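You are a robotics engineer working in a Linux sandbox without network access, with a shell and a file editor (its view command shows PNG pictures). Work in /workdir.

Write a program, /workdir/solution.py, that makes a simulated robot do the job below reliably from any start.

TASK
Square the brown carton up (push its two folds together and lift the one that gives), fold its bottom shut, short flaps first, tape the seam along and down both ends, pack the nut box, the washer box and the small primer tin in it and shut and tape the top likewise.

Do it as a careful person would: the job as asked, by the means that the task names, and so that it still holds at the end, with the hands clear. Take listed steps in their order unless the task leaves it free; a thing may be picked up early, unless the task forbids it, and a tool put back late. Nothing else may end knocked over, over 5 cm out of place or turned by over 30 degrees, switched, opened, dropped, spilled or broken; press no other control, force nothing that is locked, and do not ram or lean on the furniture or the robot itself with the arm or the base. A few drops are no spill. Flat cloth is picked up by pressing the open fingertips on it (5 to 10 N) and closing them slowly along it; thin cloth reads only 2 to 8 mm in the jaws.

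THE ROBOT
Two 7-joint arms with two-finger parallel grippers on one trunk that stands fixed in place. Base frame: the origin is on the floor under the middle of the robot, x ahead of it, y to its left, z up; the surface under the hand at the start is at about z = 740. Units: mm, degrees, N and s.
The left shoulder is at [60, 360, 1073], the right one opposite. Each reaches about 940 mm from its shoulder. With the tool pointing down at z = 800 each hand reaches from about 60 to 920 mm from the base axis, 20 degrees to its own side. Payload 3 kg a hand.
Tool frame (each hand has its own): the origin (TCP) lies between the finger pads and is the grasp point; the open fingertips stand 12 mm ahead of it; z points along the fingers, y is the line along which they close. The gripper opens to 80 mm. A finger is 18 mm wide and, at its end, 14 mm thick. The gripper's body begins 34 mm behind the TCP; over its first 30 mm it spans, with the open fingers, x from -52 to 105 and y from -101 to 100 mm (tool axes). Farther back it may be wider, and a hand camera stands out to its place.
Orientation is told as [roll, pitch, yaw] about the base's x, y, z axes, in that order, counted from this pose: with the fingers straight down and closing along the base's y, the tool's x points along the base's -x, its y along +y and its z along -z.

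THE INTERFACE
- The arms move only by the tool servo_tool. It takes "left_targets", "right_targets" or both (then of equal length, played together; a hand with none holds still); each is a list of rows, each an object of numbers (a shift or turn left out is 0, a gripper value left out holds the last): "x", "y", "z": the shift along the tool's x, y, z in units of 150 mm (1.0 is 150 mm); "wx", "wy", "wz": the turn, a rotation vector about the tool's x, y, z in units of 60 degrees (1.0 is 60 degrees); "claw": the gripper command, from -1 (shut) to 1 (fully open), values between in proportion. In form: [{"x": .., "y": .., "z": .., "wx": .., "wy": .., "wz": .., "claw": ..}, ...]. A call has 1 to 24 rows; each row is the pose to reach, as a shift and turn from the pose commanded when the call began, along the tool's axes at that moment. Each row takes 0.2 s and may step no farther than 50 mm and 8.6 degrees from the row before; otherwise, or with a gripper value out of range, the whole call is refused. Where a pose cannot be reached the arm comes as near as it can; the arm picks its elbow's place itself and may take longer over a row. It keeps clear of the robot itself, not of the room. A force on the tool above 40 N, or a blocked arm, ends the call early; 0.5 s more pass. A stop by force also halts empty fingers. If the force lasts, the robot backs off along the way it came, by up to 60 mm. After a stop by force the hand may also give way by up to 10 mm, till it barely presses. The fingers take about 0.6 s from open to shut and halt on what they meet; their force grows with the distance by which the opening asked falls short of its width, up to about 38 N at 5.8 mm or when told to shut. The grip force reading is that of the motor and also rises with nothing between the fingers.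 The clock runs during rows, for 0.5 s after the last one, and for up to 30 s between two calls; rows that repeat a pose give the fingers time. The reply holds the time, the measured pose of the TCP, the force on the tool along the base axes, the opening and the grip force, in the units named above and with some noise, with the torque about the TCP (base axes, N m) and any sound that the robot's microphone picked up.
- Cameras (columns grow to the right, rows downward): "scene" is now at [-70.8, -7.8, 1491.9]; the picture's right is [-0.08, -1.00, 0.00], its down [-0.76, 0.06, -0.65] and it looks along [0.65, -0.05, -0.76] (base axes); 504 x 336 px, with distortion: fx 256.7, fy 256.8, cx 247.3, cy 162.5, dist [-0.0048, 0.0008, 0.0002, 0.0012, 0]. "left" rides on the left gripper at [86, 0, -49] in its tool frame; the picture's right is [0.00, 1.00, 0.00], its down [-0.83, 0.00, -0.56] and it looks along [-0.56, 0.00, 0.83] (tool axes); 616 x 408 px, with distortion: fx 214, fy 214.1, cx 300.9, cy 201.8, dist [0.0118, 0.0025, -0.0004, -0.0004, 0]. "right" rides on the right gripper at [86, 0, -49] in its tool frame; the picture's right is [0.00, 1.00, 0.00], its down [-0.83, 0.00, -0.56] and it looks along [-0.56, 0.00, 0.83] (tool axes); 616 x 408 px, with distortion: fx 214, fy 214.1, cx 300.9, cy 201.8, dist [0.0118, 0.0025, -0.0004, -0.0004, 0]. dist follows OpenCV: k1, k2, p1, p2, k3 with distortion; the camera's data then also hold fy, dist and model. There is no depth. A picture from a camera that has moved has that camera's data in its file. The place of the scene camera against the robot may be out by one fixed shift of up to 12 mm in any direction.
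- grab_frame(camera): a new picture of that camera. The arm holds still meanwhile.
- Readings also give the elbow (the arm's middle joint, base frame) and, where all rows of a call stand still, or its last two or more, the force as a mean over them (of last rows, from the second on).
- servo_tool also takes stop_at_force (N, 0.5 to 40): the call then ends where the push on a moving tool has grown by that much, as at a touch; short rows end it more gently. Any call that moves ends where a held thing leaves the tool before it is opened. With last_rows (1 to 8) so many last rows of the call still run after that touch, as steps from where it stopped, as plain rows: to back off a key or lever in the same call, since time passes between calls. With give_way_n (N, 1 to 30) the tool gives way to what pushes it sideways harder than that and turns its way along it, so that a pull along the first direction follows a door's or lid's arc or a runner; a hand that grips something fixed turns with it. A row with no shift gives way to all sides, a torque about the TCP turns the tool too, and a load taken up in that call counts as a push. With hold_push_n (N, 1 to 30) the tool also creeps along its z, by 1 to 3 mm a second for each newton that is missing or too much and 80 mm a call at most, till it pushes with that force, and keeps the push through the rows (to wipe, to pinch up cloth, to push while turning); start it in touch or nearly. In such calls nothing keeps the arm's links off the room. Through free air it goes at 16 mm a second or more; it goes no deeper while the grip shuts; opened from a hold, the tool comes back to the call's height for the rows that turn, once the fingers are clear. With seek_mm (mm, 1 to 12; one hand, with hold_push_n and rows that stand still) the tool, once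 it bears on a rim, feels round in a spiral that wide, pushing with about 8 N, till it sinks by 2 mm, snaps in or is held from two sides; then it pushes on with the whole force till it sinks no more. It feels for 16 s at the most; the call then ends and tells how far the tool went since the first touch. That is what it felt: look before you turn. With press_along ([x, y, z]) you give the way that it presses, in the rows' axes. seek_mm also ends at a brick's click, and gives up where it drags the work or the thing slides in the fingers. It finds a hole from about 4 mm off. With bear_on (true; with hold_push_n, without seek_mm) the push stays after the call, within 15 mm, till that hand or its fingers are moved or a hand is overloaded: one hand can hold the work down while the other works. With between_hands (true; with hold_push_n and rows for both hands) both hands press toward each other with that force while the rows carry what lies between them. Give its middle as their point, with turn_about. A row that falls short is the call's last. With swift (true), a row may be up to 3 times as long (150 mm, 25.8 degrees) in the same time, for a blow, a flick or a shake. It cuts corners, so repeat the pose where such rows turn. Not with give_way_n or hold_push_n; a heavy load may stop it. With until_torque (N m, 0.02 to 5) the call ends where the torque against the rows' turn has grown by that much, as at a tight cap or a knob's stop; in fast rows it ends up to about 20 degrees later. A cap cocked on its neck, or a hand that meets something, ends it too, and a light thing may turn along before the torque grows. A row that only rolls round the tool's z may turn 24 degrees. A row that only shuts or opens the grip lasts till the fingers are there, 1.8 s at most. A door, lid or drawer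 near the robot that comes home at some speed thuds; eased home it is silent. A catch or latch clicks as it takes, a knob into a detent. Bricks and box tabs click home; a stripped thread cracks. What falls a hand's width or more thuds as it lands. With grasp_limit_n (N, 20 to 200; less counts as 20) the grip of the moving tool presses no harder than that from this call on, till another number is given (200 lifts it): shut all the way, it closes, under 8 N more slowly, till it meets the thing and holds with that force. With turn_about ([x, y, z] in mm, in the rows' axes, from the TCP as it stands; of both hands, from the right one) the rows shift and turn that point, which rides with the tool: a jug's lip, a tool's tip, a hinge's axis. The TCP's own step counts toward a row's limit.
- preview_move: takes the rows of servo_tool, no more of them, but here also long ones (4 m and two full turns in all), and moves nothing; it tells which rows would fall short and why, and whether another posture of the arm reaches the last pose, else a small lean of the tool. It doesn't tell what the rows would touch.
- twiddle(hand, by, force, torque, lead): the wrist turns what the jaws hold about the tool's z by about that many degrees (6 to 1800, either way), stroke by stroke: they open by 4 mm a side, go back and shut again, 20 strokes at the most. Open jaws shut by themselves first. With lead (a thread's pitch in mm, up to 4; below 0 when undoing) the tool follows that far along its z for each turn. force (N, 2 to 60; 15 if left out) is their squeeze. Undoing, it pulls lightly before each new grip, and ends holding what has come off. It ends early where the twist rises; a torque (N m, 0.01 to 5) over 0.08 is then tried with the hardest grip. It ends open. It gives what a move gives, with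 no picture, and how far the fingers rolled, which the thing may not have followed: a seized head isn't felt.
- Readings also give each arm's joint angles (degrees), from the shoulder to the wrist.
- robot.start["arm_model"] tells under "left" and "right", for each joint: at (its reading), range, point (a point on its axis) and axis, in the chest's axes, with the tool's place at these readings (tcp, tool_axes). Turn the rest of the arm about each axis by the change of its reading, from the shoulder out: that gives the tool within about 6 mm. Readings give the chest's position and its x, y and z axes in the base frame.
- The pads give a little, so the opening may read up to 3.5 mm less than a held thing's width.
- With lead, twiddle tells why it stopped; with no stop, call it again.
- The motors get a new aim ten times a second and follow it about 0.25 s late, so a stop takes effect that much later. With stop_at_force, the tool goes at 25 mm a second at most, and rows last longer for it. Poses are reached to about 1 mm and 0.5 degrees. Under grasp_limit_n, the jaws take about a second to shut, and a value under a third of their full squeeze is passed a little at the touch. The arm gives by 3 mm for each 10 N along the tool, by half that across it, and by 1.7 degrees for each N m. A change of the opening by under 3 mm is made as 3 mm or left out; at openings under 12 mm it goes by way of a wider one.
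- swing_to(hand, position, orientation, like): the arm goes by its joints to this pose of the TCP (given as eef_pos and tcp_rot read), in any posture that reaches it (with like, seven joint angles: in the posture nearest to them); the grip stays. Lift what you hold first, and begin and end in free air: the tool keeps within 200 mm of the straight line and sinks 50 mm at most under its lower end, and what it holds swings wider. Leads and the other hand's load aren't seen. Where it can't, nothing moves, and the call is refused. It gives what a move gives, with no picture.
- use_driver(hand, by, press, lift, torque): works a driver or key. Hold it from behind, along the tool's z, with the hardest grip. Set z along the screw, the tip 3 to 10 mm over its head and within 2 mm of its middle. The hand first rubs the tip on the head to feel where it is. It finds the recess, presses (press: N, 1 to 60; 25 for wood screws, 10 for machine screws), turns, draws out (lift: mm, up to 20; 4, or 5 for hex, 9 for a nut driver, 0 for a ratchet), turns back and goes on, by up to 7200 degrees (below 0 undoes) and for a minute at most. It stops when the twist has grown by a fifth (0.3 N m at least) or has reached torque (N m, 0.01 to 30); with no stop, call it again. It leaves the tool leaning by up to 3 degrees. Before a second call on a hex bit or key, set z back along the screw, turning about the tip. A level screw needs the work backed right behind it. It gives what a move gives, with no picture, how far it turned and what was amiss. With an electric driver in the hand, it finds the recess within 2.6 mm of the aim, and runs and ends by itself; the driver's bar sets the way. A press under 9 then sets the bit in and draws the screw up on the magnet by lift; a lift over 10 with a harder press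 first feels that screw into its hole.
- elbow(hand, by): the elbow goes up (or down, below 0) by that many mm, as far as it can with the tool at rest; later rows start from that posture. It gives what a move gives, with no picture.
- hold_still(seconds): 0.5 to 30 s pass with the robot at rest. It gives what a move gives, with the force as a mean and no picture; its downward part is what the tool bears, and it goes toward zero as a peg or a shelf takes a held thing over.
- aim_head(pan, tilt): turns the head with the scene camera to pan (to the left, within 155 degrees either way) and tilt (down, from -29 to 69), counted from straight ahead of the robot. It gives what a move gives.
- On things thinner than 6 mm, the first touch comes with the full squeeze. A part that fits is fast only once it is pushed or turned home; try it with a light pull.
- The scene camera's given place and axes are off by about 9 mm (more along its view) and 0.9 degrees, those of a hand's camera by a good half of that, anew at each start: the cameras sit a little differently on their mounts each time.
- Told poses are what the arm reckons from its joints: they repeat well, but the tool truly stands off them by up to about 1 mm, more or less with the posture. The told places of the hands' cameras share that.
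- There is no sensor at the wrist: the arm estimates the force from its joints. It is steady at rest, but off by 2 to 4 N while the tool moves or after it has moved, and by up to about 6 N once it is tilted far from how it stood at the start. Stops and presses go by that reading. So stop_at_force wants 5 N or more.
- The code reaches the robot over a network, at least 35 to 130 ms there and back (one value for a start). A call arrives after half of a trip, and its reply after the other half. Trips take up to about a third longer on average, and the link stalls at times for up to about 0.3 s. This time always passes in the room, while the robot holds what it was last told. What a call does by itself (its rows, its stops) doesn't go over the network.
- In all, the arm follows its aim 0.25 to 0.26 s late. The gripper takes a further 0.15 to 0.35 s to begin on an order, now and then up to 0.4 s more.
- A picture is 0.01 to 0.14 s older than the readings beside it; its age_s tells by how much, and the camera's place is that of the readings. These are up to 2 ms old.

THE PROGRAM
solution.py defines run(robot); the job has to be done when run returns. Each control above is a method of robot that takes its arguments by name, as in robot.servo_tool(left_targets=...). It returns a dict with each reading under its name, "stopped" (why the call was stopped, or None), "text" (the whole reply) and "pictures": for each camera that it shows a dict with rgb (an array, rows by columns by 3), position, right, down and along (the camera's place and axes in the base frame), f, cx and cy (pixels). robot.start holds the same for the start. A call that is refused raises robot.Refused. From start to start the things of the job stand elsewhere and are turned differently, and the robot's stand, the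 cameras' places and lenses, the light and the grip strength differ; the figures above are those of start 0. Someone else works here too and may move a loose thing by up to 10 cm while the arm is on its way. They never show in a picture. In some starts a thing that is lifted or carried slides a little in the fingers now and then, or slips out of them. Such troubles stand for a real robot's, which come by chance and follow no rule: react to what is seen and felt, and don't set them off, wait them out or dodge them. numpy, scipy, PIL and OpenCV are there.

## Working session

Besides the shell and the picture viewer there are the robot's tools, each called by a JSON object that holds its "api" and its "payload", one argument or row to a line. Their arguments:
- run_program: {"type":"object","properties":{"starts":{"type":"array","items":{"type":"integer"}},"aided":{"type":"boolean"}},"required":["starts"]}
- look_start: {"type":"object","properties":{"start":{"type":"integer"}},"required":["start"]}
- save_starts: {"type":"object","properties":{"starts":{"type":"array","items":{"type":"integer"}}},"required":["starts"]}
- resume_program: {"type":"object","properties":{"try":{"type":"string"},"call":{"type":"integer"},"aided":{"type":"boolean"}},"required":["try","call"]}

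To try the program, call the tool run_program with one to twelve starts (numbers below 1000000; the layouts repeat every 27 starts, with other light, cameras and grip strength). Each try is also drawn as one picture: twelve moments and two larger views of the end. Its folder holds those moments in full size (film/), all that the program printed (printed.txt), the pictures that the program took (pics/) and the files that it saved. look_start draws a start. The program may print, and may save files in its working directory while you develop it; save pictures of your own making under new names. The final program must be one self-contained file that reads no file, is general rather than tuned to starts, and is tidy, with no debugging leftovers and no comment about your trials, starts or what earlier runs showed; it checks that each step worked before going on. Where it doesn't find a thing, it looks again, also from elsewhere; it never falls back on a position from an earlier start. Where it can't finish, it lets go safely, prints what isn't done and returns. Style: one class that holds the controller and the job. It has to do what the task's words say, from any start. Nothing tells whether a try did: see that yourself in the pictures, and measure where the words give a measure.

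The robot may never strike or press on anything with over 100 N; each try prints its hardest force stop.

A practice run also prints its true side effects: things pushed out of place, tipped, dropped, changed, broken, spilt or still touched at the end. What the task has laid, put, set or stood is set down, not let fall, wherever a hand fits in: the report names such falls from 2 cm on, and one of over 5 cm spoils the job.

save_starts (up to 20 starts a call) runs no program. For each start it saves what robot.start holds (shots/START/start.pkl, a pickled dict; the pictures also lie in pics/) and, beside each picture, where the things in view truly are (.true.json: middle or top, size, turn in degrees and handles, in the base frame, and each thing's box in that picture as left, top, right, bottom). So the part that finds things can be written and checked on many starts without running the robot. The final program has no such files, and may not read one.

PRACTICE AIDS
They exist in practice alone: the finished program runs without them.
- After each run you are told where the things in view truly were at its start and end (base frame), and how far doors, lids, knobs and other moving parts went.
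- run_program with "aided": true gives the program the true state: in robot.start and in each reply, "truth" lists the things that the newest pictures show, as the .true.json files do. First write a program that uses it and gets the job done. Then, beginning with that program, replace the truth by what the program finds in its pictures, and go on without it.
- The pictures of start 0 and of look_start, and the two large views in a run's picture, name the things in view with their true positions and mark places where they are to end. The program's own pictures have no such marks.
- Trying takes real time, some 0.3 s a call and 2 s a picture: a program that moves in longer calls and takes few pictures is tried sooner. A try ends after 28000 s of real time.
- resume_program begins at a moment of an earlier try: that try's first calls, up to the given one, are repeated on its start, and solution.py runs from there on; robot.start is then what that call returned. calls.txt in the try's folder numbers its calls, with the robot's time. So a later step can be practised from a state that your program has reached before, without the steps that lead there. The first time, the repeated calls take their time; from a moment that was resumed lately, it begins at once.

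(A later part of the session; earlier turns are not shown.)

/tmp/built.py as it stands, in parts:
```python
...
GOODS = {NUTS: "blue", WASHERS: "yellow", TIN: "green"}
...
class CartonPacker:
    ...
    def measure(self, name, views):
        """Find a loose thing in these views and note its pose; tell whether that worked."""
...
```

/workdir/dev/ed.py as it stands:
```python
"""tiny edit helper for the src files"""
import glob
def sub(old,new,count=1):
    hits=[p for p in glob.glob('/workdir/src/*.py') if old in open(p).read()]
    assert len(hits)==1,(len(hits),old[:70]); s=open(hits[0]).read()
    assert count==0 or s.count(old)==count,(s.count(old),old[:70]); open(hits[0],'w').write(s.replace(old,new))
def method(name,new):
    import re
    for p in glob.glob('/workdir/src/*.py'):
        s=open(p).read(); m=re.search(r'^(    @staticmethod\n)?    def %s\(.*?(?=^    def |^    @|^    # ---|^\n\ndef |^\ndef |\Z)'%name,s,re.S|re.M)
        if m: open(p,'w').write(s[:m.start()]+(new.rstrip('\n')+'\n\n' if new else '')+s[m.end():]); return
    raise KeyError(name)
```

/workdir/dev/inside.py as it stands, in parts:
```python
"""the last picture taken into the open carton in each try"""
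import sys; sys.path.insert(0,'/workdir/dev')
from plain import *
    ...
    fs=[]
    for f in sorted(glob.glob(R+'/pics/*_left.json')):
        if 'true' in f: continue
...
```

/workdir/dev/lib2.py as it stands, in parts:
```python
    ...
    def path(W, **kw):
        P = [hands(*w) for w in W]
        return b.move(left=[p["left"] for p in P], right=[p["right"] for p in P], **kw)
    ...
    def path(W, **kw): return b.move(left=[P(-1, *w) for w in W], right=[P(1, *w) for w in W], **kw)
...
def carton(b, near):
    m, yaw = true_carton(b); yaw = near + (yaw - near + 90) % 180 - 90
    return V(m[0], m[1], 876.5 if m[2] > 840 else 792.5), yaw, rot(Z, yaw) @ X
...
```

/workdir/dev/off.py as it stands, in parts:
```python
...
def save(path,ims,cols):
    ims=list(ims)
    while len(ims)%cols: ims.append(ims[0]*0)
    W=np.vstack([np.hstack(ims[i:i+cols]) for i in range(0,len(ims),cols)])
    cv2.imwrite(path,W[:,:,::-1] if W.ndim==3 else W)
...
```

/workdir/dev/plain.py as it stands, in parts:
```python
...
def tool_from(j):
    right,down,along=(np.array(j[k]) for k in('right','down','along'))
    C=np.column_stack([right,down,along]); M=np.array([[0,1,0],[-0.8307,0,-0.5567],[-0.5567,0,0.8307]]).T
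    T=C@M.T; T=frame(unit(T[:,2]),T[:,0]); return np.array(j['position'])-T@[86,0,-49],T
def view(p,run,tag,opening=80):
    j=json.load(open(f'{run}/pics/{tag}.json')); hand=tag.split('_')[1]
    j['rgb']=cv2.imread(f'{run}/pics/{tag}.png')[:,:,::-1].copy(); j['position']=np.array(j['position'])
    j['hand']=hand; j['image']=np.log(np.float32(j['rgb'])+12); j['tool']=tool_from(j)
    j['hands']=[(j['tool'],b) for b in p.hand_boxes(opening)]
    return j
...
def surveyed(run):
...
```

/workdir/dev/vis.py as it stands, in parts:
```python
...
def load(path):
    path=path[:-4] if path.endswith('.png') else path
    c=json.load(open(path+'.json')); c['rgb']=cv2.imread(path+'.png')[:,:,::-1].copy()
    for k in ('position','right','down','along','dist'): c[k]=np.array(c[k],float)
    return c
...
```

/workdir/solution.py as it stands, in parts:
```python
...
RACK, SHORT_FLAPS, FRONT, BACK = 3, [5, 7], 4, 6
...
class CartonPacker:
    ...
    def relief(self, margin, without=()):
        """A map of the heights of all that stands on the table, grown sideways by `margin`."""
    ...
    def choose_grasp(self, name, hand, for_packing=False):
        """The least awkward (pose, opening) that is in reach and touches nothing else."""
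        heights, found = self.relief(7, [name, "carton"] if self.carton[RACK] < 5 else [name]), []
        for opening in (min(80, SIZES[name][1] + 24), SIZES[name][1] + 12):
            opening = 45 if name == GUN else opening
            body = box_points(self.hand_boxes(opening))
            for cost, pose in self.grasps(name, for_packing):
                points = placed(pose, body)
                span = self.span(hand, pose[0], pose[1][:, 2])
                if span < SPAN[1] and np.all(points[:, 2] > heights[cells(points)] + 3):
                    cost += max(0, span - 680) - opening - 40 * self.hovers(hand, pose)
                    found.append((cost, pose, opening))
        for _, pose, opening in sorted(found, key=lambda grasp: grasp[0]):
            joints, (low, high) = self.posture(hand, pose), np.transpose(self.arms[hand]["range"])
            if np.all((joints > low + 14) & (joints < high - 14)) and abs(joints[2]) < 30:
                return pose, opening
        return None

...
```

View /tmp/ends.png

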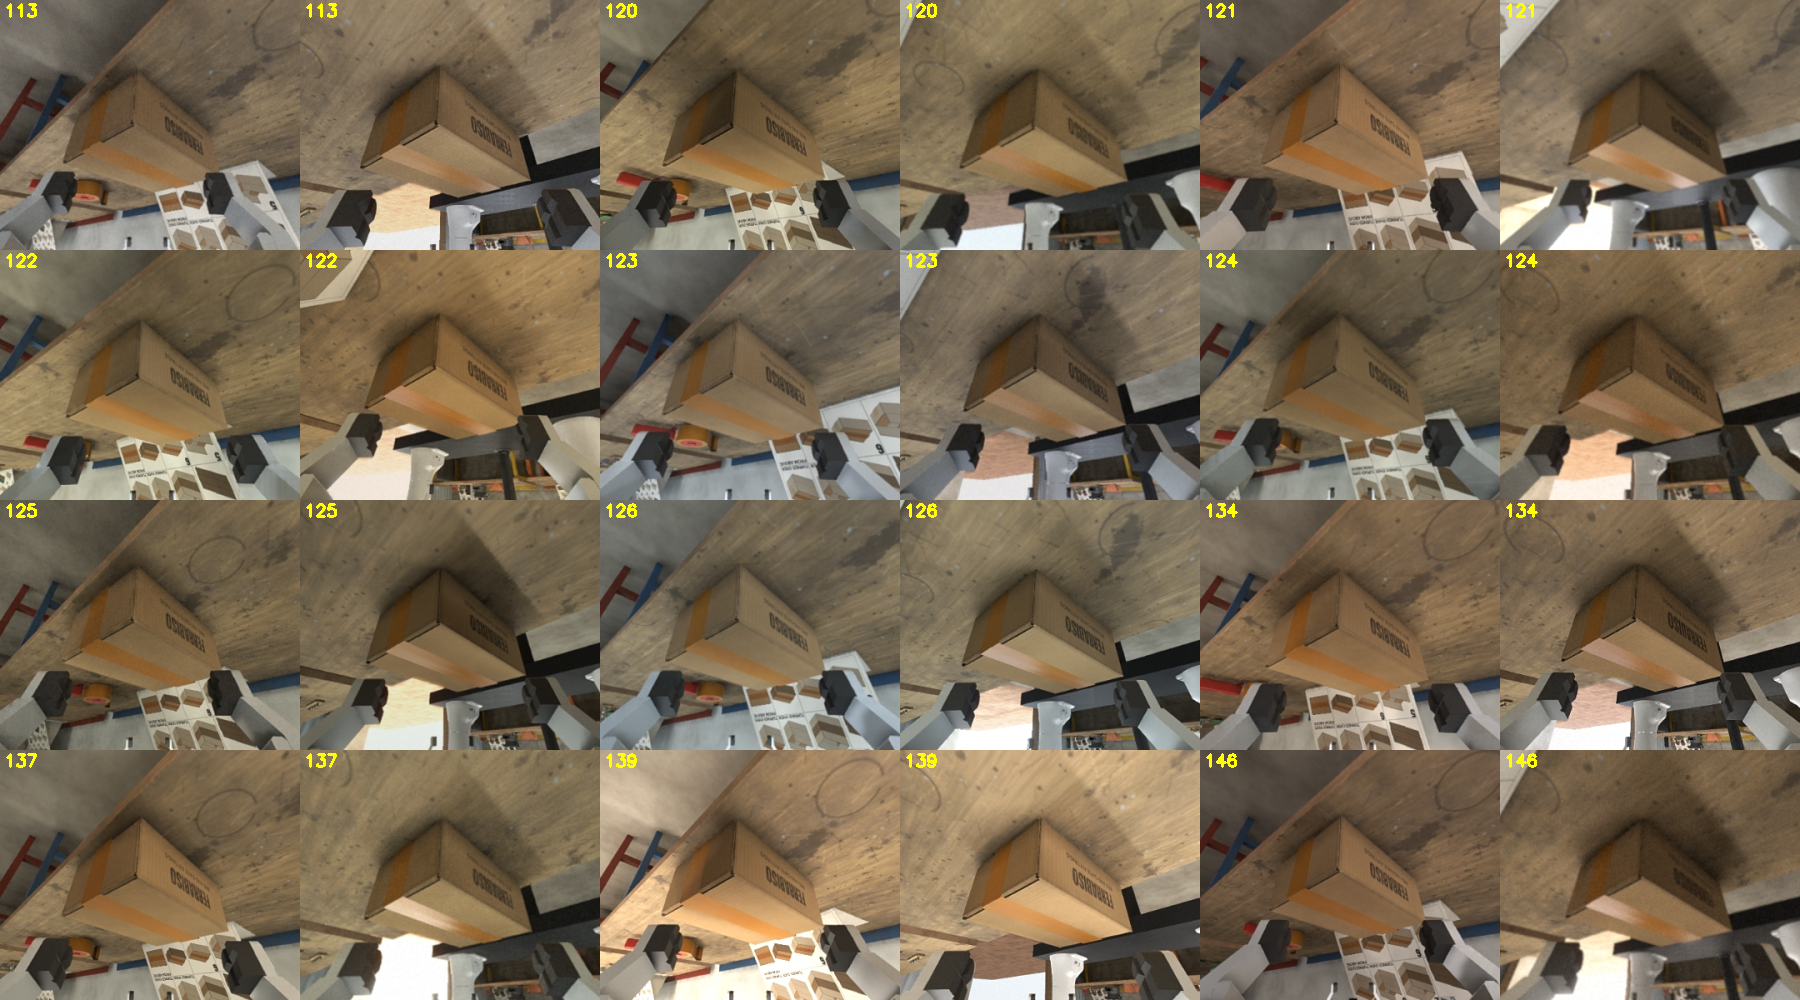

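View /tmp/inside.png

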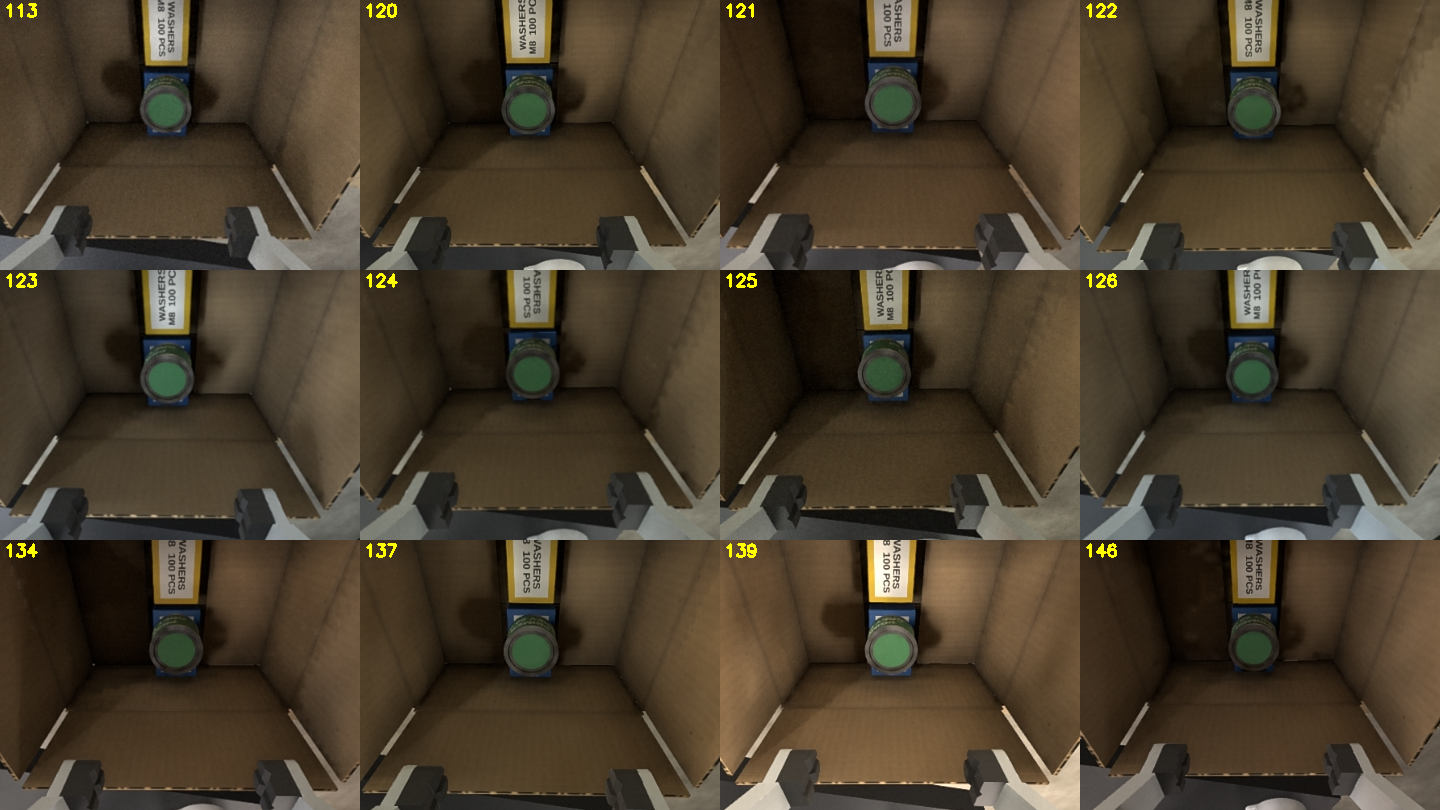

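```bash
cd /workdir && python3 - <<'EOF'
import sys; sys.path.insert(0,'/workdir/dev')
from plain import *
run='/workdir/runs/083_start137'
p,vs=surveyed(run); ims=[]
for f in sorted(glob.glob(run+'/pics/*_left.json')):
    tag=f.split('/')[-1][:-5]; n=int(tag[:3]); o,T=tool_from(json.load(open(f)))
    if o[2]<870 and n<253:
        v=view(p,run,tag); out=[]
        for g in GOODS:
            if p.measure(g,[v]): q=p.things[g]; out.append((g[:3],*q[0][:2].round(),round(np.degrees(np.arctan2(q[1][1,0],q[1][0,0])))))
        print(tag,o.round(),str(out).replace('np.float64',''))
        if n>200: ims.append(cv2.resize(v['rgb'],None,fx=0.7,fy=0.7))
save('/tmp/x.png',ims,3)
EOF
```

```text
021_left [583.   4. 842.] [('nut', (583.0), (5.0), 83), ('sma', (742.0), (3.0), 0)]
035_left [643. 206. 842.] [('nut', (643.0), (206.0), 160), ('was', (793.0), (94.0), 148)]
041_left [742.   2. 844.] [('was', (793.0), (94.0), 147), ('sma', (743.0), (3.0), 0)]
055_left [798. 217. 844.] [('was', (792.0), (94.0), 147), ('sma', (798.0), (218.0), 0)]
059_left [ 600. -200.  830.] []
071_left [645.   1. 829.] []
231_left [634. 210. 844.] [('nut', (643.0), (206.0), 160), ('was', (792.0), (94.0), 148), ('sma', (798.0), (218.0), 0)]
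243_left [633. 209. 845.] [('nut', (566.0), (231.0), 160), ('was', (792.0), (94.0), 148), ('sma', (798.0), (218.0), 0)]
245_left [556. 233. 844.] [('nut', (565.0), (231.0), 160), ('was', (793.0), (93.0), 148), ('sma', (798.0), (218.0), 0)]
```

View /tmp/x.png

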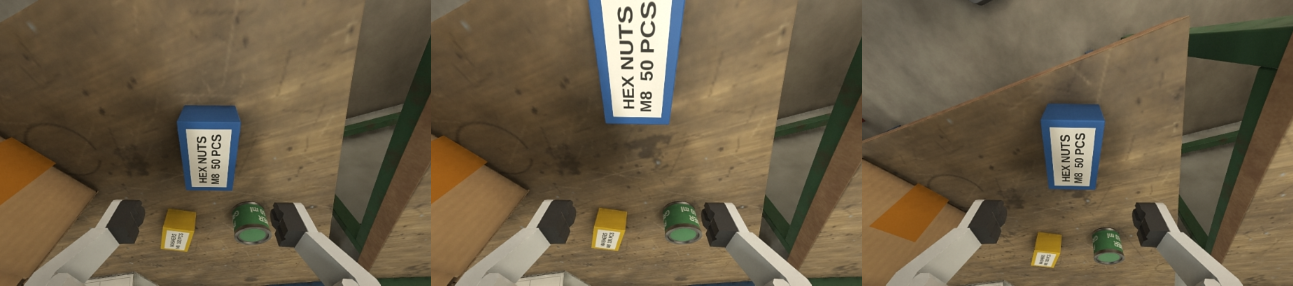

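```bash
cd /workdir && python3 - <<'EOF'
import sys; sys.path.insert(0,'dev')
from ed import *
sub("""        heights, found = self.relief(7, [name, "carton"] if self.carton[RACK] < 5 else [name]), []
""","""        # A flat carton lies lower than the fingertips go.
        harmless = [name, "carton"] if self.carton[RACK] < 5 else [name]
        heights, found = self.relief(7, harmless), []
""")
EOF
cat src/*.py > solution.py && python3 -c "import solution" && awk 'length>100' solution.py | wc -l; grep -nE "open\(|truth|pickle|trial|debug|print\(|#" solution.py | cut -c1-130; md5sum solution.py
```

```text
0
20:# The robot: fingertip, wrist, usable span from shoulder to wrist, and the hand as boxes.
25:# The carton: inner half sizes, board, flap, and the hinges' distance from the walls' middle.
33:# The loose things: sizes, and places on the gun counted from the middle of its underside.
44:# The part of the room that is mapped from above: its corner, cell size and cell counts.
48:# Colours as log(red / green) and log(green / blue), counted from the colour of the table.
53:# Pixels beside a stroke in which its edge is sought, and the least scores that count as found.
57:# Where the left and the right hand stop to look over the table: y, and the camera's heading.
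61:# How things look from above: the height and yaws to search, and rectangles for each layer.
176:        self.things = {}    # name: pose of each thing that lies loose on the table
177:        self.held = {}      # hand: (name, pose in the tool's axes)
178:        self.unseen = {}    # name: hand that it has left, till it has been seen again
180:        self.carton = None  # x, y, yaw, corner angle, then front, right, back and left flap
181:        self.gun_home = None  # where the gun lay, for as long as it is away from there
183:    # ------------------------------------------------------------------ arms
415:    # ------------------------------------------------------------------ pictures
530:    # ------------------------------------------------------------------ shapes
616:    # ------------------------------------------------------------------ finding and checking
760:        # The fingers centre what they hold, and a slide along the gun's handle hardly shows.
806:    # ------------------------------------------------------------------ squaring up
955:    # ------------------------------------------------------------------ flaps
1065:    # ------------------------------------------------------------------ carrying
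1097:        # A flat carton lies lower than the fingertips go.
1191:    # ------------------------------------------------------------------ taping
1230:        # Pushed across, the gun gives in the fingers and bears well only while it is pushed deeper.
1290:    # ------------------------------------------------------------------ packing
1357:        # Any lower than this, the wrist would lean on the tips of the flaps.
1365:    # ------------------------------------------------------------------ the job
1422:                print(f"Trying to {purpose}: {trouble}.")
1432:        print("Not done: " + "; ".join(step[0] for step in steps) if steps else "All done.")
8a73013fc8239af402e49d32fc1fe3b5  solution.py
```

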